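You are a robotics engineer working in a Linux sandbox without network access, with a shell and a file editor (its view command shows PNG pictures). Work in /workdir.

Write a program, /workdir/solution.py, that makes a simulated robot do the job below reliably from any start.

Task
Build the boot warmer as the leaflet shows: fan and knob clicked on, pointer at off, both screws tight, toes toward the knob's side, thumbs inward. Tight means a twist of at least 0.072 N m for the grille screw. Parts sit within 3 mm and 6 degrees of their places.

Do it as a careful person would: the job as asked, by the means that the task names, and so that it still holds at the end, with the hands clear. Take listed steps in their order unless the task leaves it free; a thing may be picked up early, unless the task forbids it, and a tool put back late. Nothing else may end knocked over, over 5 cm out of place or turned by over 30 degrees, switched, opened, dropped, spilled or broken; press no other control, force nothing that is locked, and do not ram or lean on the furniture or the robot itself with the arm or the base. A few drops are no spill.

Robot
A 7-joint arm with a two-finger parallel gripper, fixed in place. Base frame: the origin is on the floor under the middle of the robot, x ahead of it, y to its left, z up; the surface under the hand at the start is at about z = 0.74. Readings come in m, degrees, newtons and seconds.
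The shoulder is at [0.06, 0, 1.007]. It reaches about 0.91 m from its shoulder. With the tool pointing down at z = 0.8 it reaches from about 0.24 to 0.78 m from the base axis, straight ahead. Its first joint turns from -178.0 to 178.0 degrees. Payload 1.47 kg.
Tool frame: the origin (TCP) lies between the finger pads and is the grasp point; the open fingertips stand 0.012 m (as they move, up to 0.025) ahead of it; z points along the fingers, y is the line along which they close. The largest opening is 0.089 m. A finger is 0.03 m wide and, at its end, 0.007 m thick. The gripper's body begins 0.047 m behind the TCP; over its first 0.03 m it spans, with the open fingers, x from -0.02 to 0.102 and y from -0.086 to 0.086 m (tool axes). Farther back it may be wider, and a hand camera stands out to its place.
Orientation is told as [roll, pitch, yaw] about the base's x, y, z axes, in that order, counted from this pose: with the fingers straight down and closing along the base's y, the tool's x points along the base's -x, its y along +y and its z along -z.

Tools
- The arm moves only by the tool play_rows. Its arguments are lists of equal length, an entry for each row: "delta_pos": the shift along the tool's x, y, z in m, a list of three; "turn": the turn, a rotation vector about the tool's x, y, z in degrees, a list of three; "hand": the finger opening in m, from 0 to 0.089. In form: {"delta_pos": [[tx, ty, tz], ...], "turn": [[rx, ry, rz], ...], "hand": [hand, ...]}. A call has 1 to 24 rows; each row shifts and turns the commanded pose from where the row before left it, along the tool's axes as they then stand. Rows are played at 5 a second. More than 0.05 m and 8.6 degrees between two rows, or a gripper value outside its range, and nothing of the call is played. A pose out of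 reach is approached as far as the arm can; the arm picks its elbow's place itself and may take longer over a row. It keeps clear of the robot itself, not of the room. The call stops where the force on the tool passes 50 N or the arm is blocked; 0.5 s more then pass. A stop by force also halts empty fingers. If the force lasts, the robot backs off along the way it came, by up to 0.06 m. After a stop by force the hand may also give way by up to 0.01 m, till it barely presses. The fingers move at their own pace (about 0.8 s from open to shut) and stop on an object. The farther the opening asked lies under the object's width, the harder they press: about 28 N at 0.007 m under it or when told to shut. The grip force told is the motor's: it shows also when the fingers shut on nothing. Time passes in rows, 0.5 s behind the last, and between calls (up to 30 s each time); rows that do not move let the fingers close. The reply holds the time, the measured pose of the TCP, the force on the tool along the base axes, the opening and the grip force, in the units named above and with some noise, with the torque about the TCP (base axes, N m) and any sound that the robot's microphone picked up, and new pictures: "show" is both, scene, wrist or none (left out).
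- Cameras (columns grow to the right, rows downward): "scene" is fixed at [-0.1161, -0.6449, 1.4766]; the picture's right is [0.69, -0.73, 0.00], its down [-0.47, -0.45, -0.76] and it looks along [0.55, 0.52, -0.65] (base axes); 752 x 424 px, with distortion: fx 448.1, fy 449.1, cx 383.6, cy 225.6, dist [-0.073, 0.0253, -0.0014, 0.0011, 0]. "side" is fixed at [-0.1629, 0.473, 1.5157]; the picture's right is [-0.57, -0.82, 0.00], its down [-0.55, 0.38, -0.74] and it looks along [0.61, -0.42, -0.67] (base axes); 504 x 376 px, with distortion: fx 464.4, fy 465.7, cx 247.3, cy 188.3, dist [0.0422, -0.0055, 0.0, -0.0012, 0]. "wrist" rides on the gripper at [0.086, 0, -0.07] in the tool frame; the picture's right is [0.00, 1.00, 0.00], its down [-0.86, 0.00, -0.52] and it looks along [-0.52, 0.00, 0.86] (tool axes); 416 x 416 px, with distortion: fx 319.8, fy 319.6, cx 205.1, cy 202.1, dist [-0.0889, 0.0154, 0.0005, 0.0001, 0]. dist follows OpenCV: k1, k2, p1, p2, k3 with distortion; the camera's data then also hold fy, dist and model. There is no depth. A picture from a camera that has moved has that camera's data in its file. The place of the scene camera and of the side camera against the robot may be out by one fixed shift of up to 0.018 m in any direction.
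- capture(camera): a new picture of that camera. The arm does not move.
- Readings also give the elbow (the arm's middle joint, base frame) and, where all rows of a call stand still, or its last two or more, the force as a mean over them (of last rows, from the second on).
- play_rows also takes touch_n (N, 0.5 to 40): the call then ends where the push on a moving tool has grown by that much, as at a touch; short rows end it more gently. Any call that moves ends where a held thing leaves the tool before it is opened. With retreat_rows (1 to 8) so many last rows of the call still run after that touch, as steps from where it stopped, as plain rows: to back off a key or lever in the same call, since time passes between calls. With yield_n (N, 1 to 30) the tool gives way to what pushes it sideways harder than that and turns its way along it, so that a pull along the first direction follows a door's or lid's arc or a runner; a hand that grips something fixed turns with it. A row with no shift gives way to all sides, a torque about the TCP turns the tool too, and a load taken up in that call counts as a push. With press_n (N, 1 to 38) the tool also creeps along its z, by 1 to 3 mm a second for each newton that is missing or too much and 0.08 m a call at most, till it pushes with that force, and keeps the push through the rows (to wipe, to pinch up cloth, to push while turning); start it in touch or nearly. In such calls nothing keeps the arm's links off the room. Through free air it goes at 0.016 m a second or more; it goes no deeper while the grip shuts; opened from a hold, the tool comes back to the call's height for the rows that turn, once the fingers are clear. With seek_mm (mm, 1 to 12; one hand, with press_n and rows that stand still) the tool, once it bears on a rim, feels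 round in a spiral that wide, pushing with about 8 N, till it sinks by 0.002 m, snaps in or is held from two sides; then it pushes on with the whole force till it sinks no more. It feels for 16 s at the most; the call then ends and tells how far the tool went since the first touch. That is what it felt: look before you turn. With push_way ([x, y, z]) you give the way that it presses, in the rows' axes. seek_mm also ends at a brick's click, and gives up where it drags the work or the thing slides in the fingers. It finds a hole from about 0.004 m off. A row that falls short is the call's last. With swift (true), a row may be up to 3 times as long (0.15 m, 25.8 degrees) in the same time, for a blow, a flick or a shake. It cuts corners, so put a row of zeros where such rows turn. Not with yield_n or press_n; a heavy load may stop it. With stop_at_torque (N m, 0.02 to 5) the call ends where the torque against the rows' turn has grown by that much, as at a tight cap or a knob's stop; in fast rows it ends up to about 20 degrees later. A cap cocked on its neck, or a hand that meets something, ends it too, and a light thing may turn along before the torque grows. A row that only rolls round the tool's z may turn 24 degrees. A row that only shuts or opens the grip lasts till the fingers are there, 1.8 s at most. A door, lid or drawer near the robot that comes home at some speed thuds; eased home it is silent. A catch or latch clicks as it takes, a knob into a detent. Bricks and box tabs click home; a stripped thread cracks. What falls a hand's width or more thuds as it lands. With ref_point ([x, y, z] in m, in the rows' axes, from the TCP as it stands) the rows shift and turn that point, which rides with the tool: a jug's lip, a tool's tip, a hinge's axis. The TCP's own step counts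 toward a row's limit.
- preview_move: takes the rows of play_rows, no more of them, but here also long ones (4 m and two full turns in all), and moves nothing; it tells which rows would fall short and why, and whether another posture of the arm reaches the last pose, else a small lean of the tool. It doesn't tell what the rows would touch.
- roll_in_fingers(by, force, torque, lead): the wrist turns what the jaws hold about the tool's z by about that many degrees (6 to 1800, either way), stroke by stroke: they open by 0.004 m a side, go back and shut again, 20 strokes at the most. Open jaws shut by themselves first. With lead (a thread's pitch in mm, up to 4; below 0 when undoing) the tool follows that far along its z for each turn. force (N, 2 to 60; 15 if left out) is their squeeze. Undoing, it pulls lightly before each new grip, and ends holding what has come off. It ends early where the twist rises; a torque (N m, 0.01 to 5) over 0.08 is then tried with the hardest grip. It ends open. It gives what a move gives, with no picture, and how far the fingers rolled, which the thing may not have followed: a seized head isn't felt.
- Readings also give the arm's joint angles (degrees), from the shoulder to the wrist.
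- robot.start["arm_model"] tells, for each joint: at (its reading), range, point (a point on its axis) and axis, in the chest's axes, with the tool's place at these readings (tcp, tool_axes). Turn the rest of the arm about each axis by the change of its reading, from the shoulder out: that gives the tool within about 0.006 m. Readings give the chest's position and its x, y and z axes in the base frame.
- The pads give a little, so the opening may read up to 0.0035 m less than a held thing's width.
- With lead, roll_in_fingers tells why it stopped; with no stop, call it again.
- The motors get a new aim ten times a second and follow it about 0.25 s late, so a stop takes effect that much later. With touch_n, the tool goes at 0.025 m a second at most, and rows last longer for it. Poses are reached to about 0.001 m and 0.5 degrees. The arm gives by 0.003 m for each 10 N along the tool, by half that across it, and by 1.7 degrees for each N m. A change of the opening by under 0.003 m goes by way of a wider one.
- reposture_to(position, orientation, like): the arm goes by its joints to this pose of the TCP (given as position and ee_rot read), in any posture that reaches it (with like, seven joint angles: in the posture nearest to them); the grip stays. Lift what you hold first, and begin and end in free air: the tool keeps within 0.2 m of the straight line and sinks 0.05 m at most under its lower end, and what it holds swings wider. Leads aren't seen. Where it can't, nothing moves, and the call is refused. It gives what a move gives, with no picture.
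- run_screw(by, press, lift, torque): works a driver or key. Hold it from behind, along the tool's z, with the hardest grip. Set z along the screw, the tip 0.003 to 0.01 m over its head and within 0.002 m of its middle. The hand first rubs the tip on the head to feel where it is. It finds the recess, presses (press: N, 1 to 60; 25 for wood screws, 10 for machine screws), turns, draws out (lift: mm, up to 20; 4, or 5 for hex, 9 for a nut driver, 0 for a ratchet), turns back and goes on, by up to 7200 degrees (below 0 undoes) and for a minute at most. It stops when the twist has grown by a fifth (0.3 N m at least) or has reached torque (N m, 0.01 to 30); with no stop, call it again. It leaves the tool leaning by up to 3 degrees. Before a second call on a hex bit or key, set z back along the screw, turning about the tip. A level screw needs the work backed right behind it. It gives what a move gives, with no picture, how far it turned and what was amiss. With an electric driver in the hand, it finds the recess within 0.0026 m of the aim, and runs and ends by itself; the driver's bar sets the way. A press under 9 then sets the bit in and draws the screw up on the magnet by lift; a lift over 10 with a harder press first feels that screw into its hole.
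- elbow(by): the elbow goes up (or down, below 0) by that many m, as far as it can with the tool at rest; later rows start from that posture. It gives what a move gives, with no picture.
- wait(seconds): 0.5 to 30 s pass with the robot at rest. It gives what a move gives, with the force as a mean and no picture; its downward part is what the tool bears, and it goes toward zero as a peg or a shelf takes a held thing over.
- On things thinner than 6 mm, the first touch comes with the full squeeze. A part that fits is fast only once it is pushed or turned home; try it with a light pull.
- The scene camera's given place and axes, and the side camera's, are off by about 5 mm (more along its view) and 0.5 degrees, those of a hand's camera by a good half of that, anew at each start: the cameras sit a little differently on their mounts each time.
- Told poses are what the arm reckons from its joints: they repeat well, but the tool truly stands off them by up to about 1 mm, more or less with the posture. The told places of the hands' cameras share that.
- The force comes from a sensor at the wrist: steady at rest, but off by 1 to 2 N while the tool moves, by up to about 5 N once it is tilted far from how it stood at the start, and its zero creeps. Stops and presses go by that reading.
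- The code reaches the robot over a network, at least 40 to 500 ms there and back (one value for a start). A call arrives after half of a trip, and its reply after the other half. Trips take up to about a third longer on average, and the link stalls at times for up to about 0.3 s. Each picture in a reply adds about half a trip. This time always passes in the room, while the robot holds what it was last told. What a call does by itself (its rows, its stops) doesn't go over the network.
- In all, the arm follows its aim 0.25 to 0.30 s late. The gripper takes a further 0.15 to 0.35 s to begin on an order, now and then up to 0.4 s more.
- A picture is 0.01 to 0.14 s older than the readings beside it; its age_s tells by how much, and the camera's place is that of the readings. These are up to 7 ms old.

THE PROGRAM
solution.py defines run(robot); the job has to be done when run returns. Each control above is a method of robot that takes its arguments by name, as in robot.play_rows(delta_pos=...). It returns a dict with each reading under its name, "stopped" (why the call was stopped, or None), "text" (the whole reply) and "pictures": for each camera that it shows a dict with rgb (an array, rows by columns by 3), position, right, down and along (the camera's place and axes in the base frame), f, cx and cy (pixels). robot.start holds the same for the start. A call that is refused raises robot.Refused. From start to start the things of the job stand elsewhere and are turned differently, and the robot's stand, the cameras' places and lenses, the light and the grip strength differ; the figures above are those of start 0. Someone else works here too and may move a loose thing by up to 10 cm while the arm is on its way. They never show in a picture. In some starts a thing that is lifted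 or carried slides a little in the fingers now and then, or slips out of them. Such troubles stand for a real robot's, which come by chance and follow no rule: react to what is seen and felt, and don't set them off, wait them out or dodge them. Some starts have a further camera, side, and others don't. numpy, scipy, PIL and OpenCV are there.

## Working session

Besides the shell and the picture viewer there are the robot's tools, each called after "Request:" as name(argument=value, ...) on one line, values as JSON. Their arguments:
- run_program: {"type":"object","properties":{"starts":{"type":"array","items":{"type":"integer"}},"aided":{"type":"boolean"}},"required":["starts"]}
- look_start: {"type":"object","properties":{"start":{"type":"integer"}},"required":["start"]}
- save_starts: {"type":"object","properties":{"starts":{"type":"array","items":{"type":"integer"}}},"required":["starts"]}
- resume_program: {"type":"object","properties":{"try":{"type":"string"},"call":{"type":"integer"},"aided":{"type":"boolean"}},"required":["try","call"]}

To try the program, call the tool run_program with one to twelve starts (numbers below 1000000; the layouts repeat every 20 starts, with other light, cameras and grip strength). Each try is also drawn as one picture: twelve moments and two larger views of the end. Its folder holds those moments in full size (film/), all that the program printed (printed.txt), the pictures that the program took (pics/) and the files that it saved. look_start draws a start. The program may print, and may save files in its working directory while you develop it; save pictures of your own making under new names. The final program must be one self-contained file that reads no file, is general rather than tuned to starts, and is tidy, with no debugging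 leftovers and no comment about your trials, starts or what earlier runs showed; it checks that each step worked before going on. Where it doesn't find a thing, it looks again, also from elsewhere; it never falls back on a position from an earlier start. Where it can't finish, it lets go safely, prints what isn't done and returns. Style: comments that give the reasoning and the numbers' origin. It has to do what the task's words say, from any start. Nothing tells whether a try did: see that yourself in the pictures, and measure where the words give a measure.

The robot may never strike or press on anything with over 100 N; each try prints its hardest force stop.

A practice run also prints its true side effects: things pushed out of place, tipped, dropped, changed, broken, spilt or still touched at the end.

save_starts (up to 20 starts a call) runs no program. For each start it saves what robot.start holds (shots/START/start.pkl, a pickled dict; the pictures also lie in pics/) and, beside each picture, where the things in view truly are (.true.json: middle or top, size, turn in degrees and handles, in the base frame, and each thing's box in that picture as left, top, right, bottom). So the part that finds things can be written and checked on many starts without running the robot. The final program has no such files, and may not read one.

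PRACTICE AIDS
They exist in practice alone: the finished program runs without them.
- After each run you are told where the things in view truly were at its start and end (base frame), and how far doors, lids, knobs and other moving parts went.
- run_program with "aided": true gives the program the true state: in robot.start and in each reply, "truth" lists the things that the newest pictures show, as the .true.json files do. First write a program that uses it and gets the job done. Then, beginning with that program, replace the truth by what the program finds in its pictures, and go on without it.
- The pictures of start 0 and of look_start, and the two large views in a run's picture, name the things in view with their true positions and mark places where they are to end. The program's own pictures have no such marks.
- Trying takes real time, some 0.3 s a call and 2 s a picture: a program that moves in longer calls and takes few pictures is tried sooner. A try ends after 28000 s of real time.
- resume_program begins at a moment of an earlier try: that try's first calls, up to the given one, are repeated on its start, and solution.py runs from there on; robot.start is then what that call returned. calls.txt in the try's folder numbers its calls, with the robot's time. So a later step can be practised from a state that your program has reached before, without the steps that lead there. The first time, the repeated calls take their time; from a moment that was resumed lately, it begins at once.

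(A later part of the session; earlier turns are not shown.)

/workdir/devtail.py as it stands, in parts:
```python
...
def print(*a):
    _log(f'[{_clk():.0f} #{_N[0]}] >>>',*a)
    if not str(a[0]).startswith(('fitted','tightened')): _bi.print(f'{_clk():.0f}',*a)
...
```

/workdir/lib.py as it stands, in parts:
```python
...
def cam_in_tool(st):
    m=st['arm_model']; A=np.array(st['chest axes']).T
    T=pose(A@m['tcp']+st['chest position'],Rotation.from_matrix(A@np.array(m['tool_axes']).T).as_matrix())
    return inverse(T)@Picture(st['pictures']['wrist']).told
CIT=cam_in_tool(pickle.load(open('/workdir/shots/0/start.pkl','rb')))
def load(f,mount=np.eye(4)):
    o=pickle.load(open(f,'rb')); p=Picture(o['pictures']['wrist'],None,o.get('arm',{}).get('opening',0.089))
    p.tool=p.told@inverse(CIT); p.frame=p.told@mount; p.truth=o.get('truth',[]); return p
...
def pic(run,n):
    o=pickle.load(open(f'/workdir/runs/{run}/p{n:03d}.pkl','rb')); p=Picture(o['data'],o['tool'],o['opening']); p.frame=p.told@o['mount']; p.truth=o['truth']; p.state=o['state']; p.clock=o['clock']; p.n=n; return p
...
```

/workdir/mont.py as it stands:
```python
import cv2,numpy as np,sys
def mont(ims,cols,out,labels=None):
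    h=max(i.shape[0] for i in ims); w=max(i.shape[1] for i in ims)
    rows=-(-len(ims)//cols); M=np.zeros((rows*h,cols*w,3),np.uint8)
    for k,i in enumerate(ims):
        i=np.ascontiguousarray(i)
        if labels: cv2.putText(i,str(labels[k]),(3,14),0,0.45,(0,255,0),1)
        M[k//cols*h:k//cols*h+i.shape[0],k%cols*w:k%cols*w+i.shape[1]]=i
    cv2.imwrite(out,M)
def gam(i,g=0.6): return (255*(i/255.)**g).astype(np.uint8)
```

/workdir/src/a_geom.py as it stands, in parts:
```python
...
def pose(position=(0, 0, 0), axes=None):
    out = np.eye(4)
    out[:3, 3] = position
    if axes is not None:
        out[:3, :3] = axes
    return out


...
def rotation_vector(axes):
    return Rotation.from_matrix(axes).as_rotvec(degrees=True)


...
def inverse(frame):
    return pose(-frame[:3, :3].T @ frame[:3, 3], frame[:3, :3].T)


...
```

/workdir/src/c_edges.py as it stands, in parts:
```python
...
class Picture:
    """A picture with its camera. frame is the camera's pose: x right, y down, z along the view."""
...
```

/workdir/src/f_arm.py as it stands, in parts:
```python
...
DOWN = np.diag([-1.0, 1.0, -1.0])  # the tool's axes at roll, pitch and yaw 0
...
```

```bash
cd /workdir; cat src/i_handling.py
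```

```text
# ---------------------------------------------------------------- looking, carrying, taking and setting down

class Setback(Exception):
    """A step did not go as it should, and may be tried again."""


def view_of(point, yaw, distance, tilt=0.0):
    """The tool pose from which the hand camera, standing toward yaw, has a point in the middle of its picture."""
    axes = tool_axes(yaw, tilt)
    return pose(point - axes @ (CAMERA + distance * CAMERA_VIEW), axes)


def overview(facing, widths=(50, 50)):
    """Two fans of views over the bench: straight down on its near half, slanted on its far half.

    The hand stays over 1.02 m, which is above everything on the bench, and short of the wall.
    """
    near, far = (np.linspace(-width, width, 1 + round(2 * width / step)) for width, step in zip(widths, (25, 20)))
    views = []
    for turns, radius, height, tilt in [(near[::-1], 0.44, 1.13, 31), (far, 0.56, 1.15, 51)]:
        for turn in facing + turns:
            axes = tool_axes(turn, tilt)
            views.append(pose([*(SHOULDER + radius * spin(turn)[:3, 0])[:2], height] - axes @ CAMERA, axes))
    return views


class Handling:
    """What the robot does with any thing on the bench. held is the thing in the hand, and hold its pose in the tool frame."""

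    def __init__(self, robot):
        self.robot, self.arm = robot, Arm(robot)
        self.bench = self.planner = None
        self.held = self.hold = self.taken = None
        self.held_opening = 0.0
        self.homes = {}  # where the things stood that are not parts, and must stand again

    # -- looking

    def views(self, poses):
        """Pictures from those of some poses in free air that the arm can take."""
        pictures = []
        for tool in poses:
            joints = self.arm.chain.solve(tool)
            if joints is not None and self.arm.swing(tool, joints):
                pictures.append(self.arm.look())
        return pictures

    def rise_to_survey(self):
        """Lifts the empty hand above the leaflet, which is 0.26 m tall, and opens it."""
        if self.planner:
            self.rise()
            facing = azimuth(self.arm.tool[:3, 3])
            self.travel(pose(SHOULDER + 0.42 * spin(facing)[:3, 0] + 0.05 * UP, tool_axes(facing)))
        else:
            self.arm.move(raised(self.arm.aim, max(0, 1.05 - self.arm.aim[2, 3])))
        self.arm.grip(WIDE_OPEN)

    def survey(self):
        """Finds the base, the hand camera's true place, the leaflet and the loose things."""
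        self.rise_to_survey()
        rough, match = sight_base([Picture(self.robot.start["pictures"]["scene"])])
        if match < 0.6:
            rough, match = sight_base(self.views(overview(10, (100, 100))))
        facing = azimuth(rough[:3, 3])
        wide = self.views(overview(facing))
        base, _ = find_base(wide)
        # Seen with the tool turned four ways, an error of the camera's place cannot pass for one of the base's.
        close = self.views([view_of(base[:3, 3], facing + turn, 0.31) for turn in (0, -90, -150, 90)])
        base, share = find_base(close) if len(close) > 2 else (base, 0)
        if share < 0.1:
            raise Setback("the base was not found")
        self.arm.mount, base = calibrate(close, base)
        for picture in wide:
            picture.frame = picture.told @ self.arm.mount
        self.bench = Bench(base, find_leaflet(wide, base)[0], wide + close)
        self.planner = Planner(self.arm.chain, self.bench)
        self.bench.search(wide + close, LOOSE_KINDS)
        if self.bench.missing():
            self.look_everywhere(self.bench.missing(), 0)

    def look_everywhere(self, kinds, attempt):
        """Looks over the whole bench again, wider and each time from other places."""
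        self.rise_to_survey()
        pictures = self.views(overview(azimuth(self.bench.base.frame[:3, 3]) + (10, -8, 3)[attempt % 3], (62, 70)))
        for fallen in (False, True):
            self.bench.search(pictures, [kind for kind in self.bench.missing() if kind in kinds], fallen)

    def look_around(self, point, kinds):
        """Looks for missing things near a point, from one side after another."""
        pictures, facing = [], azimuth(point)
        self.rise()
        self.arm.grip(WIDE_OPEN)
        space = Space(self.bench.all())
        for turn in (0, 100, -100):
            views = [view_of([*point[:2], TABLE], facing + turn * share, distance, tilt) for distance in (0.34, 0.42)
                     for share, tilt in [(1, 15), (1, 0), (0.6, 31), (0.3, 45), (0.1, 60)]]
            view = next((view for view in views if self.planner.reach_cost([view], space) < np.inf
                         and self.planner.has_room(space, view, None, WIDE_OPEN, None, 0.02)), None)
            if view is not None:
                self.travel(view)
                self.go(view)
                pictures.append(self.arm.look())
                kinds = kinds + [thing.kind for thing in self.bench.review(pictures[-1])]
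            for fallen in (False, True) if len(pictures) > 1 else ():
                self.bench.search(pictures, [kind for kind in self.bench.missing() if kind in kinds], fallen)
            if not set(kinds) & set(self.bench.missing()):
                break

    def review(self, target=None):
        """Takes a picture and checks the bench against it. What has been moved is looked for at once."""
        gone = self.bench.review(self.arm.look(), target)
        for thing in gone:
            if thing.kind in self.bench.missing():
                self.look_around(thing.middle, [other.kind for other in gone])
        if gone:
            raise Setback(f"the {gone[0].kind.name} was not where it had been")

    # -- moving

    def load(self):
        return None if self.held is None else carry(self.hold, self.held.kind.shape.skin)

    def check_grip(self):
        """The fingers are asked to shut well under the thing's width, so they close in when it is lost."""
        if self.held and self.arm.opening < self.held_opening - max(2.5 * MM, 0.15 * min(self.held_opening, 0.035)):
            raise Setback(f"the {self.held.kind.name} slipped out of the fingers")

    def go(self, tool, touch=None, stride=0.04):
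        """A straight move that has to arrive."""
        arrived = self.arm.move(tool, touch, stride, rest=1)
        self.check_grip()
        if not arrived:
            raise Setback(f"a move fell short ({self.arm.reply['stopped']})")

    def rise(self):
        """Takes the hand straight up from among the parts."""
        above = next(self.planner.aloft(self.arm.aim, self.arm.opening, self.load(), self.arm.joints), None)
        goal = above[0] if above else raised(self.arm.aim, max(0.03, TABLE + 0.22 - self.arm.aim[2, 3]))
        if gap_between(self.arm.aim, goal)[0] > 2 * MM:
            self.arm.move(goal)
            self.check_grip()

    def travel(self, goal):
        """Goes up and over to a pose from which the way to a goal is straight and free."""
        self.rise()
        for _ in range(3):
            for stops in itertools.islice(self.planner.routes(self.arm.joints, goal, self.arm.opening, self.load()), 4):
                before = self.arm.tool
                arrived = all(self.arm.swing(*stop) for stop in stops)
                self.check_grip()
                if arrived:
                    return
                if gap_between(before, self.arm.tool)[0] > MM:
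                    break
        raise Setback("no free way was found")

    # -- taking and setting down

    def take(self, way):
        """Looks at a thing from afar and from close by, takes it and lifts it off the bench."""
        thing, grasp = way.thing, way.grasp

        def tool():
            return grasp.tool(turned(thing, way.skew))

        self.rise()
        self.arm.grip(grasp.opening)
        self.travel(backed(tool(), LOOK))
        for close in (False, True):
            planned = thing.frame
            if close:
                self.go(backed(tool(), LOOK))
            self.review(thing if close else None)
            space = Space(self.bench.all(but=[thing]))
            if gap_between(planned, thing.frame)[1] > 20 or space.hand_room(tool(), grasp.opening) < 0.3 * MM:
                raise Setback(f"the {thing.kind.name} needs another grasp")
        self.go(backed(tool(), 0.04))
        self.go(tool(), touch=4)
        self.arm.grip(grasp.width - SQUEEZE)
        if not -4.5 * MM < self.arm.opening - grasp.width < 2.5 * MM + 0.6 * MM * abs(way.skew):
            self.arm.grip(grasp.opening)
            raise Setback(f"the fingers did not close on the {thing.kind.name} as they should")
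        # The pads centre the thing between them and turn it square; along them it stays where it stood.
        off = carry(inverse(self.arm.tool), tool()[:3, 3]) * [1, 0, 1]
        self.held, self.hold, self.held_opening, self.taken = thing, shifted(grasp.hold, off), self.arm.opening, tool()
        self.bench.things.remove(thing)
        self.go(raised(tool(), 0.03), stride=0.015)

    def check_hold(self, picture):
        """Follows a thing that has slid or turned between the pads. Gives how well its edges fit.

        One picture tells depth and lean poorly, so the freer fit is believed only where it is clearly better.
        """
        tool, shape, nothing = picture.tool, self.held.kind.shape, np.zeros(3)
        x, y, z = tool[:3, :3].T
        frame, others = tool @ self.hold, self.bench.shapes()
        best = (frame, borne_out(shape, frame, [picture], others))
        for freedom in ([[*unit(UP - y * y[2]), *nothing]], [[*x, *nothing], [*z, *nothing], [*nothing, *y]]):
            fits = [fit(shape, frame, [picture], np.array(freedom), reaches, others) for reaches in [(4, 3, 2), (20, 14, 8, 5, 3, 2)]]
            found = max(fits, key=lambda found: found[1])
            if found[1] > 1.15 * best[1] + 0.05:
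                best = found
        self.hold = inverse(tool) @ best[0]
        return best[1]

    def let_go(self, gap):
        """Opens the hand where it is; the thing is taken to stay where it was held."""
        thing = self.held
        thing.frame = self.arm.tool @ self.hold
        self.held = None
        self.bench.things.append(thing)
        self.arm.settle()
        self.arm.grip(self.held_opening + 2 * gap)
        return thing

    def set_down(self, goal):
        """Brings the held thing to a pose on the bench, by touch, and leaves it there."""
        self.travel(raised(goal @ inverse(self.hold), 0.02))
        self.check_hold(self.arm.look())
        self.go(raised(goal @ inverse(self.hold), 0.02))
        self.arm.move(raised(self.arm.aim, -0.026), touch=2, stride=3 * MM)
        self.check_grip()
        thing = self.let_go(4 * MM)
        thing.frame = goal
        self.rise()

    def shift(self, thing, onward=None):
        """Takes a thing to a free spot in easy reach."""
        way = self.planner.to_bench(thing, [Thing(kind, frame) for kind, frame in self.homes.items()], onward)
        if not way.grasp:
            raise Setback(f"no way was found to take the {thing.kind.name}")
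        self.take(way)
        self.set_down(way.goal)

    def clear_way(self, works, near):
        """Moves a loose part aside without which a step could be planned. Tells whether there was one."""
        loose = [thing for thing in self.bench.things if not thing.fitted and thing.kind not in (BLOCK, DRIVER)]
        blockers = [thing for thing in loose if 0.005 < min(apart(thing.frame, frame) for frame in near) < 0.25]
        if not blockers or not works(blockers):
            return False
        for thing in sorted(blockers, key=lambda thing: -min(apart(thing.frame, frame) for frame in near)):
            if works(rest := [other for other in blockers if other is not thing]):
                blockers = rest
        for thing in blockers:
            self.shift(thing)
        return bool(blockers)

    def recover(self):
        """After a setback: puts back what is still held, or looks for what has fallen."""
        if self.held:
            try:
                self.check_grip()
                self.go(raised(self.arm.aim, 0.02))
                self.set_down(self.held.frame)
            except Setback:
                if self.held:
                    thing, where = self.held, carry(self.arm.tool @ self.hold, self.held.kind.shape.middle)
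                    self.check_lost()
                    self.look_around(where, [thing.kind])
        self.rise()

    def check_lost(self):
        try:
            self.check_grip()
        except Setback:
            self.held = None
            return
        self.arm.move(raised(self.arm.aim, TABLE - self.arm.aim[2, 3]), touch=2)
        self.bench.things.remove(self.let_go(4 * MM))
```

```bash
cd /workdir; cat src/j_job.py; cat lib.py; cat t8.py
```

```text
# ---------------------------------------------------------------- the job

# Where a part meets the rim instead of going in, it is tried beside that. The mates' chamfers catch it
# within 1.4 mm. Offsets are along the pads and across them in mm, and about the upright in degrees.
RETRIES = [(0, 0, 0), (1.8, 0, 0), (-1.8, 0, 0), (0, 1.8, 0), (0, -1.8, 0), (0, 0, 4), (0, 0, -4), (3.6, 0, 0), (-3.6, 0, 0),
           (1.8, 1.8, 0), (-1.8, -1.8, 0), (1.8, -1.8, 0), (-1.8, 1.8, 0)]
HANDLE, GRIP_BEHIND = 33 * MM, 50 * MM  # the driver's width where it is held, and how far behind its neck that is
HEAD = 20 * MM  # a screw's top over its foot
TIGHT_SEAT = -12 * MM  # its foot when the head bears on the grille
TWIST = 0.2  # N m: nearly three times the 0.072 asked for, as the wrist's reading is good to about 0.03


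def levered(tip, yaw, tilt, slope, pivot):
    """The tool pose for a driver whose tip is at a point and which points toward yaw and down by slope,
    when its handle turns between the pads about pivot (in the tool frame)."""
    axes, slope = tool_axes(yaw, tilt), np.radians(slope)
    along = spin(yaw)[:3, 0] * np.cos(slope) - UP * np.sin(slope)
    return pose(tip - (SHAFT + GRIP_BEHIND) * along - axes @ pivot, axes)


class Job(Handling):

    def __init__(self, robot):
        super().__init__(robot)
        self.seats = leaflet_steps()
        self.loose_screws = [seat for seat in self.seats if seat.kind is SCREW]

    def attempt(self, step, *arguments):
        """Does a step, again after each setback, eight times at the most."""
        for attempt in range(8):
            try:
                if attempt:
                    self.recover()
                return step(attempt, *arguments)
            except Setback as setback:
                print(f"setback: {setback}")
        raise Setback("too many setbacks")

    def build(self):
        self.survey()
        for seat in self.seats:
            if seat.kind is KNOB:
                self.attempt(self.tighten_screws)
            self.attempt(self.fit_part, seat)
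            print(f"fitted: {seat.kind.name}")

    def loose(self, kind, attempt):
        """The loose things of a kind; if none is known, they are looked for."""
        if all(thing.fitted for thing in self.bench.of(kind)):
            self.look_everywhere([kind], attempt)
        found = [thing for thing in self.bench.of(kind) if not thing.fitted]
        if not found:
            raise Setback(f"no {kind.name} was found")
        return found

    def check_base(self, picture, reaches):
        """Finds the base afresh, since it stands loose and the arm's errors change with its posture."""
        others = self.bench.shapes(but=[self.bench.base])
        if self.held:
            others.append((self.held.kind.shape, picture.tool @ self.hold))
        frame, share = fit(BASE.shape, self.bench.base.frame, [picture], LEVEL, reaches, others)
        if share > 0.25:
            self.bench.move_base(frame)
        return share

    # -- parts

    def plan(self, seat, things, ignore=()):
        best = NO_WAY
        for thing in things:
            best = self.planner.to_seat(thing, seat, ignore, best)
        return best

    def fit_part(self, attempt, seat):
        things = self.loose(seat.kind, attempt)
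        way = self.plan(seat, things)
        if not way.grasp:
            near = [thing.frame for thing in things] + [self.bench.base.frame @ seat.frame]
            if not self.clear_way(lambda ignore: self.plan(seat, things, ignore).grasp, near):
                thing = things[attempt % len(things)]
                self.shift(thing, lambda stand_in: self.planner.to_seat(stand_in, seat, [thing]).cost)
            way = self.plan(seat, self.loose(seat.kind, attempt))
        if not way.grasp:
            raise Setback(f"no way was found to fit the {seat.kind.name}")
        goal = inverse(self.bench.base.frame) @ way.goal
        self.take(way)
        self.insert(seat, goal, way.short)
        thing = self.let_go(3 * MM)
        thing.frame, thing.fitted = self.bench.base.frame @ goal, True
        self.go(raised(self.arm.aim, 0.045), stride=0.015)
        self.rise()
        self.check_seated(thing)
        seat.thing = thing

    def insert(self, seat, goal, short):
        """Takes the held part to its seat; goal is its pose there, in the base's frame."""
        def tool(above, offset=(0, 0, 0)):
            frame = self.bench.base.frame @ goal
            across = unit((frame @ inverse(self.hold))[:3, 1] * [1, 1, 0])
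            by = MM * (offset[0] * np.cross(across, UP) + offset[1] * across) + above * UP
            return shifted(frame, by) @ spin(offset[2]) @ inverse(self.hold)

        self.travel(tool(seat.depth + 0.012))
        picture = self.arm.look()
        self.check_hold(picture)
        self.check_base(picture, (10, 6, 4, 3, 2))
        self.go(tool(seat.depth + 0.012))
        for offset in RETRIES:
            picture = self.arm.look()
            self.check_hold(picture)
            self.check_base(picture, (4, 3, 2))
            self.go(tool(seat.depth + 0.005, offset))
            if self.press_home(seat, tool(0, offset), short):
                return
            self.go(raised(self.arm.aim, tool(seat.depth + 0.007)[2, 3] - self.arm.aim[2, 3]), stride=0.01)
        raise Setback(f"the {seat.kind.name} did not go in")

    def press_home(self, seat, home, short):
        """Lowers the part by touch, with more force where it rubs or has to click. Tells whether it went in."""
        self.arm.heard = ""
        for force in (3, 7, 12, 20):
            self.arm.move(raised(home, short or -(2 + force / 3) * MM), touch=force, stride=3.5 * MM)
            self.check_grip()
            left = self.arm.tool[2, 3] - home[2, 3] - short
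            if left < 1.5 * MM and (self.arm.heard or not seat.clicks):
                return True
            if force > 3 and left > seat.depth - short - 3 * MM:
                break
        return False

    def check_seated(self, thing):
        picture = self.arm.look()
        self.check_base(picture, (6, 4, 3, 2))

    # -- screws

    def driver_grasp(self, driver):
        """From above, across the handle, with the tool's x toward the tip and the fingertips 6 mm over the bench."""
        middle = carry(driver.frame, -GRIP_BEHIND * UP)
        tool = pose([*middle[:2], TABLE + 6 * MM + tip_depth(HANDLE)], tool_axes(heading(driver.frame[:3, 2])))
        return Grasp(HANDLE, inverse(tool) @ driver.frame, 0)

    def lever_in_socket(self, side):
        """The tool's poses while the driver's tip is held in a boot socket and the hand swings over it.

        The tip goes 14 mm deep and bears on the socket's outer wall, 112.4 mm from the base's middle. The tool
        starts leaning 47 degrees toward the tip, so that the handle, which is square to it, stays clear of the base.
        """
        base, pivot = self.bench.base.frame, 14.5 * MM * UP
        yaw = heading(side * base[:3, 0])

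        def at(outward, height, share):
            return levered(carry(base, np.array([side * outward, BOOT_SOCKETS[0][1], height]) * MM), yaw,
                           -47 * (1 - share), 50 + 40 * share, pivot)

        return [at(66, 46, 0), at(106, -14, 0)] + [at(109.5, -14, share) for share in np.linspace(0.1, 1, 10)]

    def lay_down(self, home, pivot):
        """The tool's poses while the driver's tip rests on the bench and the handle is lowered."""
        tip, yaw = [*carry(home, SHAFT * UP)[:2], TABLE + MM], heading(home[:3, 2])
        return [levered(tip, yaw, 45 * (1 - share), 45 - 38 * share, pivot) for share in np.linspace(0, 1, 11)]

    def driver_has_room(self, driver, ignore=()):
        space, grasp = Space(self.bench.all(but=[driver, *ignore])), self.driver_grasp(driver)
        poses = self.lay_down(driver.frame, 20 * MM * UP) + self.lever_in_socket(-1)
        return self.planner.pick_room(grasp, driver.frame, space) > MM and all(space.hand_room(tool, HANDLE) > 3 * MM for tool in poses)

    def follow_driver(self):
        """Fits the held driver in a new picture. Gives its tip in the tool frame."""
        picture = self.arm.look()
        x, y, z = np.pad(picture.tool[:3, :3].T, [(0, 0), (0, 3)])
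        frame, share = fit(DRIVER.shape, picture.tool @ self.hold, [picture], np.array([x, z, np.roll(y, 3)]), (20, 15, 10, 6, 4, 3, 2))
        if share < 0.2:
            raise Setback("the screwdriver was not seen in the hand")
        self.hold = inverse(picture.tool) @ frame
        return carry(self.hold, SHAFT * UP), picture

    def take_driver(self, attempt):
        """Takes the driver, which lies flat, and levers it round in the fingers till it points along them."""
        driver = self.loose(DRIVER, attempt)[0]
        if not self.driver_has_room(driver):
            self.clear_way(lambda ignore: self.driver_has_room(driver, ignore), [driver.frame, self.bench.base.frame])
        grasp = self.driver_grasp(driver)
        if self.planner.pick_room(grasp, driver.frame, Space(self.bench.all(but=[driver]))) < MM:
            raise Setback("the hand has no room at the screwdriver")
        self.take(Transfer(0, driver, grasp))
        self.homes.setdefault(DRIVER, driver.frame)
        self.arm.grip(0)
        self.held_opening = self.arm.opening
        self.travel(self.lever_in_socket(-1)[0])
        self.check_base(self.follow_driver()[1], (10, 6, 4, 3, 2))
        above, inside, *arc = self.lever_in_socket(-1)
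        self.go(above)
        self.go(inside, touch=4)
        for tool in arc:
            self.go(tool)
        self.hold = pose([0, 0, 20 * MM + GRIP_BEHIND]) @ pose(axes=self.hold[:3, :3].T @ self.hold[:3, :3])
        self.go(arc[-1] @ pose([-0.012, 0, 0]))
        self.go(raised(self.arm.aim, 0.05))
        self.follow_driver()

    def over_screw(self, seat, height):
        """The tool's pose, camera outward, with the driver's tip so high over the deck at a screw."""
        point = carry(self.bench.base.frame, [*seat.frame[:2, 3], height])
        axes = tool_axes(azimuth(point))
        return pose(point - axes @ carry(self.hold, SHAFT * UP), axes)

    def drive(self, seat):
        """Runs a screw down with the upright driver, then tightens it against the wrist's torque reading."""
        self.travel(self.over_screw(seat, 0.04))
        self.go(self.over_screw(seat, 0.04))
        self.check_base(self.follow_driver()[1], (6, 4, 3, 2))
        self.go(self.over_screw(seat, seat.frame[2, 3] + HEAD + 6 * MM))
        for _ in range(6):
            self.arm.note(self.robot.run_screw(by=3000, press=8, lift=4, torque=0.12))
            self.arm.aim = self.arm.tool
            self.check_grip()
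            if self.arm.reply["stopped"]:
                break
        self.go(raised(self.arm.aim, 0.015))
        self.go(self.over_screw(seat, 0.025)) if abs(self.arm.joints[6]) < 150 else self.travel(self.over_screw(seat, 0.025))
        tip, _ = self.follow_driver()
        self.go(self.over_screw(seat, TIGHT_SEAT + HEAD + 4 * MM))
        self.arm.move(raised(self.arm.aim, -0.012), touch=4, stride=3 * MM)
        self.go(raised(self.arm.aim, -3 * MM))
        rest = self.arm.reply["torque"][2]
        for _ in range(45):
            self.arm.move(self.arm.aim @ spin(3, tip) @ pose(-tip))
            if self.arm.reply["torque"][2] - rest > TWIST:
                self.go(raised(self.arm.aim, 0.02), stride=0.005)
                return
        raise Setback("a screw did not come tight")

    def put_driver_back(self):
        self.rise()
        self.follow_driver()
        pivot = carry(self.hold, -GRIP_BEHIND * UP)
        first, *arc = self.lay_down(self.homes[DRIVER], pivot)
        self.travel(raised(first, 0.02))
        self.go(raised(first, 0.02))
        self.arm.move(raised(first, -6 * MM), touch=1.5, stride=3 * MM)
        for tool in arc:
            self.go(tool)
        self.arm.move(raised(self.arm.aim, -0.012), touch=3, stride=3 * MM)
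        self.let_go(6 * MM).frame = self.homes[DRIVER]
        self.rise()

    def tighten_screws(self, attempt):
        if self.loose_screws:
            self.take_driver(attempt)
        while self.loose_screws:
            self.drive(self.loose_screws[0])
            self.loose_screws.pop(0)
            print("tightened: screw")
        self.put_driver_back()


def run(robot):
    job = Job(robot)
    try:
        job.build()
        job.rise_to_survey()
    except Setback as setback:
        print(f"not done: {setback}")
import sys,glob,pickle,json,time
for _f in sorted(glob.glob('/workdir/src/*.py')): exec(compile(open(_f).read(),_f,'exec'))
from mont import mont,gam
def cam_in_tool(st):
    m=st['arm_model']; A=np.array(st['chest axes']).T
    T=pose(A@m['tcp']+st['chest position'],Rotation.from_matrix(A@np.array(m['tool_axes']).T).as_matrix())
    return inverse(T)@Picture(st['pictures']['wrist']).told
CIT=cam_in_tool(pickle.load(open('/workdir/shots/0/start.pkl','rb')))
def load(f,mount=np.eye(4)):
    o=pickle.load(open(f,'rb')); p=Picture(o['pictures']['wrist'],None,o.get('arm',{}).get('opening',0.089))
    p.tool=p.told@inverse(CIT); p.frame=p.told@mount; p.truth=o.get('truth',[]); return p
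def overlay(p,shape,frame,size=280,g=0.75,others=(),half=None):
    c=p.project(carry(frame,shape.middle)); u=p.project(carry(frame,shape.corners)); h=half or max(18,np.abs(u-c).max()*1.15); k=size/2/h
    im=cv2.warpAffine(gam(p.rgb,g)[...,::-1].copy(),np.array([[k,0,size/2-k*c[0]],[0,k,size/2-k*c[1]]]),(size,size),flags=cv2.INTER_CUBIC)
    e=Edges(p,shape,frame,2,others)
    for q,w,o in zip(p.project(carry(frame,e.points)),e.weights,e.offsets):
        cv2.circle(im,tuple(((q-c)*k*8+size*4).astype(int)),8,(0,255,0) if abs(o)<.7 and w>.3 else (0,0,255),-1,cv2.LINE_AA,3)
    return im
def draw(p,shapes,g=0.8):
    im=gam(p.rgb,g)[...,::-1].copy()
    for sh,F in shapes:
        if not p.shows(carry(F,sh.corners)).any(): continue
        e=Edges(p,sh,F,2,[s for s in shapes if s[1] is not F])
        for q,w,o in zip(p.project(carry(F,e.points)),e.weights,e.offsets): cv2.circle(im,tuple((q*8).astype(int)),4,(0,255,0) if abs(o)<1 and w>.3 else (0,0,255),-1,cv2.LINE_AA,3)
    return im
def xyy(F): return (np.round(F[:3,3]*1000,1).tolist(),round(float(heading(F[:,0])),1))
KINDS={k.name:k for k in LOOSE_KINDS}
def pic(run,n):
    o=pickle.load(open(f'/workdir/runs/{run}/p{n:03d}.pkl','rb')); p=Picture(o['data'],o['tool'],o['opening']); p.frame=p.told@o['mount']; p.truth=o['truth']; p.state=o['state']; p.clock=o['clock']; p.n=n; return p
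def shapes_of(p,held=True):
    s=p.state
    if not s: return []
    L=[(BASE.shape,s['base'])]+[(KINDS[n].shape,F) for n,F,_ in s['things']]
    if s['held'] and held: L.append((KINDS[s['held']].shape,p.tool@s['hold']))
    return L
def sheet(run,ns,out='v/a.png',cols=4,dr=True,size=416):
    ims=[]
    for n in ns:
        p=pic(run,n); im=draw(p,shapes_of(p)) if dr else gam(p.rgb,0.8)[...,::-1].copy(); ims.append(cv2.resize(im,(size,size),interpolation=cv2.INTER_AREA))
    mont(ims,cols,out,list(ns))
from lib import *
from scipy.optimize import least_squares
D=[]
for s in (0,4,11,15):
    W=[pic(f'030_start{s}',n) for n in range(1,12)]; M=pickle.load(open(f'runs/029_start{s}/cal.p','rb'))[0] if s else inverse(pic('030_start0',20).told)@pic('030_start0',20).frame
    p=W[3]; p.rgb=np.percentile([w.rgb for w in W],70,axis=0).astype(np.uint8); p.tool=None; p.told=CIT; D.append([p,M])
h=44.35
def segs(v):
    a,b,t2,z1,z3,t3=v
    S=np.array([[[b,h+t2,z3-2],[b,h+t2,z3-15]],[[b,h+3,z3],[b,h+t2-.7,z3]],[[a-3,h,z1],[-a+3,h,z1]],[[-a,h,z1-4],[-a,h,z1-34]],[[b,h+t3,z3-20],[b,h+t3,z3-27]]])*MM
    return np.concatenate([S,S*[1,-1,1]])
def pts(v): return np.concatenate([np.linspace(a,b,12) for a,b in segs(v)]),np.concatenate([np.tile(b-a,(12,1)) for a,b in segs(v)])
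v=np.array([14,14.5,7,9.5,10.5,8.])
class Sh:
    middle=np.zeros(3); radius=.05
    def __init__(s,v): s.v=v
    def edges(s,eye,sp): P,Wy=pts(s.v); return P,unit(Wy),np.zeros(len(P))
for reach in (5,4,3,2,2):
    E=[]
    for p,M in D: p.frame=p.told@M; E.append(Edges(p,Sh(v),np.eye(4),reach))
    assert all(len(e.points)==120 for e in E),[len(e.points) for e in E]
    def res(x):
        r=[]
        for i,((p,M),e) in enumerate(zip(D,E)):
            st=x[6+6*i:12+6*i]; p.frame=p.told@nudged(M,st*1e-3); e.points=pts(x[:6])[0]; r+=[e.misses(np.eye(4))*e.weights,st*[.1,1,1,.5,.05,.05]]
        return np.concatenate(r)
    o=least_squares(res,np.r_[v,np.zeros(24)],loss='soft_l1',f_scale=.4); v=o.x[:6]
    for i,d in enumerate(D): d[1]=nudged(d[1],o.x[6+6*i:12+6*i]*1e-3)
    print(v.round(2),np.sqrt(np.mean(o.fun**2)).round(3))
for p,M in D: print((M[:3,3]*1e3).round(2),rotation_vector(M[:3,:3]).round(2))
for i in range(4): print(o.fun[126*i:126*i+120].reshape(10,12).mean(1).round(2))
print(CIT.round(4))
```

View /workdir/start0/pics/000_scene.png

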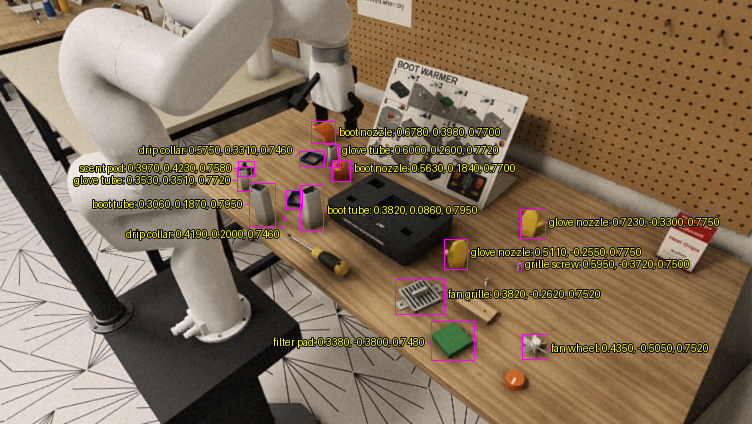

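```bash
cd /workdir; ls runs | tail -30
```

```text
018_start0
019_start0
020_start0
021_start0
022_start0
023_start0
023_start1
023_start10
023_start11
023_start2
023_start3
023_start4
023_start5
023_start6
023_start7
023_start8
023_start9
024_start0
025_start0
026_start0
027_start0
028_start0
029_start11
029_start15
029_start4
029_start7
030_start0
030_start11
030_start15
030_start4
```

```bash
cd /workdir; cat > t9.py <<'E'
from lib import *
import os
for s in sorted(map(int,os.listdir('shots')))[:20:3]:
    st=pickle.load(open(f'shots/{s}/start.pkl','rb')); C=cam_in_tool(st)
    T=pose(st["position"], Rotation.from_euler("xyz", st["ee_rot"], degrees=True).as_matrix() @ DOWN); C2=inverse(T)@Picture(st['pictures']['wrist']).told
    print(s,(C[:3,3]*1e3).round(2),rotation_vector(CIT[:3,:3].T@C[:3,:3]).round(3),(C2[:3,3]*1e3).round(2),rotation_vector(CIT[:3,:3].T@C2[:3,:3]).round(3), st['pictures']['wrist']['f'])
print(st['arm_model']['tcp'],st['arm_model']['tool_axes'],st['chest position'],st['chest axes'],st['pictures']['wrist']['position'],st['pictures']['wrist']['along'])
print(CIT.round(5))
E
python3 t9.py
```

```text
0 [ 86.46  -0.23 -69.74] [0. 0. 0.] [ 8.63e+01  7.00e-02 -6.97e+01] [ 0.04  -0.052 -0.008] 319.8
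3 [ 85.98   0.09 -69.59] [0.056 0.038 0.079] [ 85.82   0.   -69.35] [ 0.03  -0.02   0.097] 319.8
6 [ 85.83  -0.65 -69.56] [-0.012  0.096  0.033] [ 86.1   -0.72 -69.7 ] [0.017 0.141 0.053] 319.8
9 [ 86.05  -0.29 -69.76] [0.024 0.118 0.042] [ 86.   -0.5 -69.6] [-0.016  0.136  0.079] 319.8
12 [ 86.33  -0.38 -69.4 ] [0.022 0.117 0.062] [ 86.3   -0.35 -69.3 ] [0.022 0.127 0.091] 319.8
15 [ 86.18  -0.51 -69.74] [-0.037  0.062  0.048] [ 86.2  -0.8 -69.6] [-0.065  0.067  0.051] 319.8
18 [ 86.81  -0.49 -69.76] [0.022 0.122 0.102] [ 86.6  -0.2 -69.6] [0.05  0.169 0.103] 319.8
[0.442, 0.0608, 0.0147] [[-1.0, -0.0035, 0.0005], [-0.0035, 1.0, 0.0007], [-0.0005, 0.0007, -1.0]] [0.0001, 0.0002, 1.0069] [[1.0, 0.0004, 0.0], [-0.0004, 1.0, 0.0], [0.0, 0.0, 1.0]] [0.3553 0.0603 1.0914] [ 0.5167  0.0036 -0.8562]
[[ 2.5000e-04 -8.5572e-01 -5.1744e-01  8.6460e-02]
 [ 1.0000e+00  1.0000e-03 -1.1800e-03 -2.3000e-04]
 [ 1.5300e-03 -5.1744e-01  8.5572e-01 -6.9740e-02]
 [ 0.0000e+00  0.0000e+00  0.0000e+00  1.0000e+00]]
```

```bash
cd /workdir; cat > t9.py <<'E'
from lib import *
import os
for s in (0,4,11,15):
    R=[]
    for f in sorted(glob.glob(f'runs/030_start{s}/p[0-9]*.pkl')):
        p=pic(f'030_start{s}',int(f[-7:-4])); C=inverse(p.tool)@p.told
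        R.append(np.r_[C[:3,3]*1e3,rotation_vector(CIT[:3,:3].T@C[:3,:3])])
    R=np.array(R); print(s,len(R),np.median(R,0).round(3),(1.48*np.median(np.abs(R-np.median(R,0)),0)).round(3))
R=[]
for s in sorted(map(int,os.listdir('shots'))):
    st=pickle.load(open(f'shots/{s}/start.pkl','rb'))
    T=pose(st["position"], Rotation.from_euler("xyz", st["ee_rot"], degrees=True).as_matrix() @ DOWN); C=inverse(T)@Picture(st['pictures']['wrist']).told
    R.append(np.r_[C[:3,3]*1e3,C[:3,2],C[:3,0]])
print(np.mean(R,0).round(4),np.std(R,0).round(4),len(R))
E
python3 t9.py
```

```text
0 66 [ 8.6265e+01  2.1000e-01 -6.9676e+01  4.7000e-02  1.2000e-01  5.2000e-02] [0.326 0.248 0.258 0.066 0.049 0.05 ]
4 72 [ 8.6356e+01 -2.3100e-01 -6.9523e+01  9.2000e-02  9.8000e-02 -5.5000e-02] [0.277 0.305 0.183 0.043 0.063 0.044]
11 114 [ 8.5668e+01  1.3200e-01 -6.9751e+01 -7.4000e-02  2.1200e-01  4.6000e-02] [0.282 0.496 0.326 0.132 0.118 0.073]
15 141 [ 8.6048e+01  2.1600e-01 -6.9387e+01  5.8000e-02  7.5000e-02  5.1000e-02] [0.362 0.441 0.243 0.048 0.06  0.065]
[ 8.62134e+01 -8.33000e-02 -6.94574e+01 -5.17100e-01 -0.00000e+00
  8.56000e-01  0.00000e+00  1.00000e+00  0.00000e+00] [0.3084 0.3751 0.2508 0.0007 0.0014 0.0004 0.0009 0.     0.0015] 20
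```

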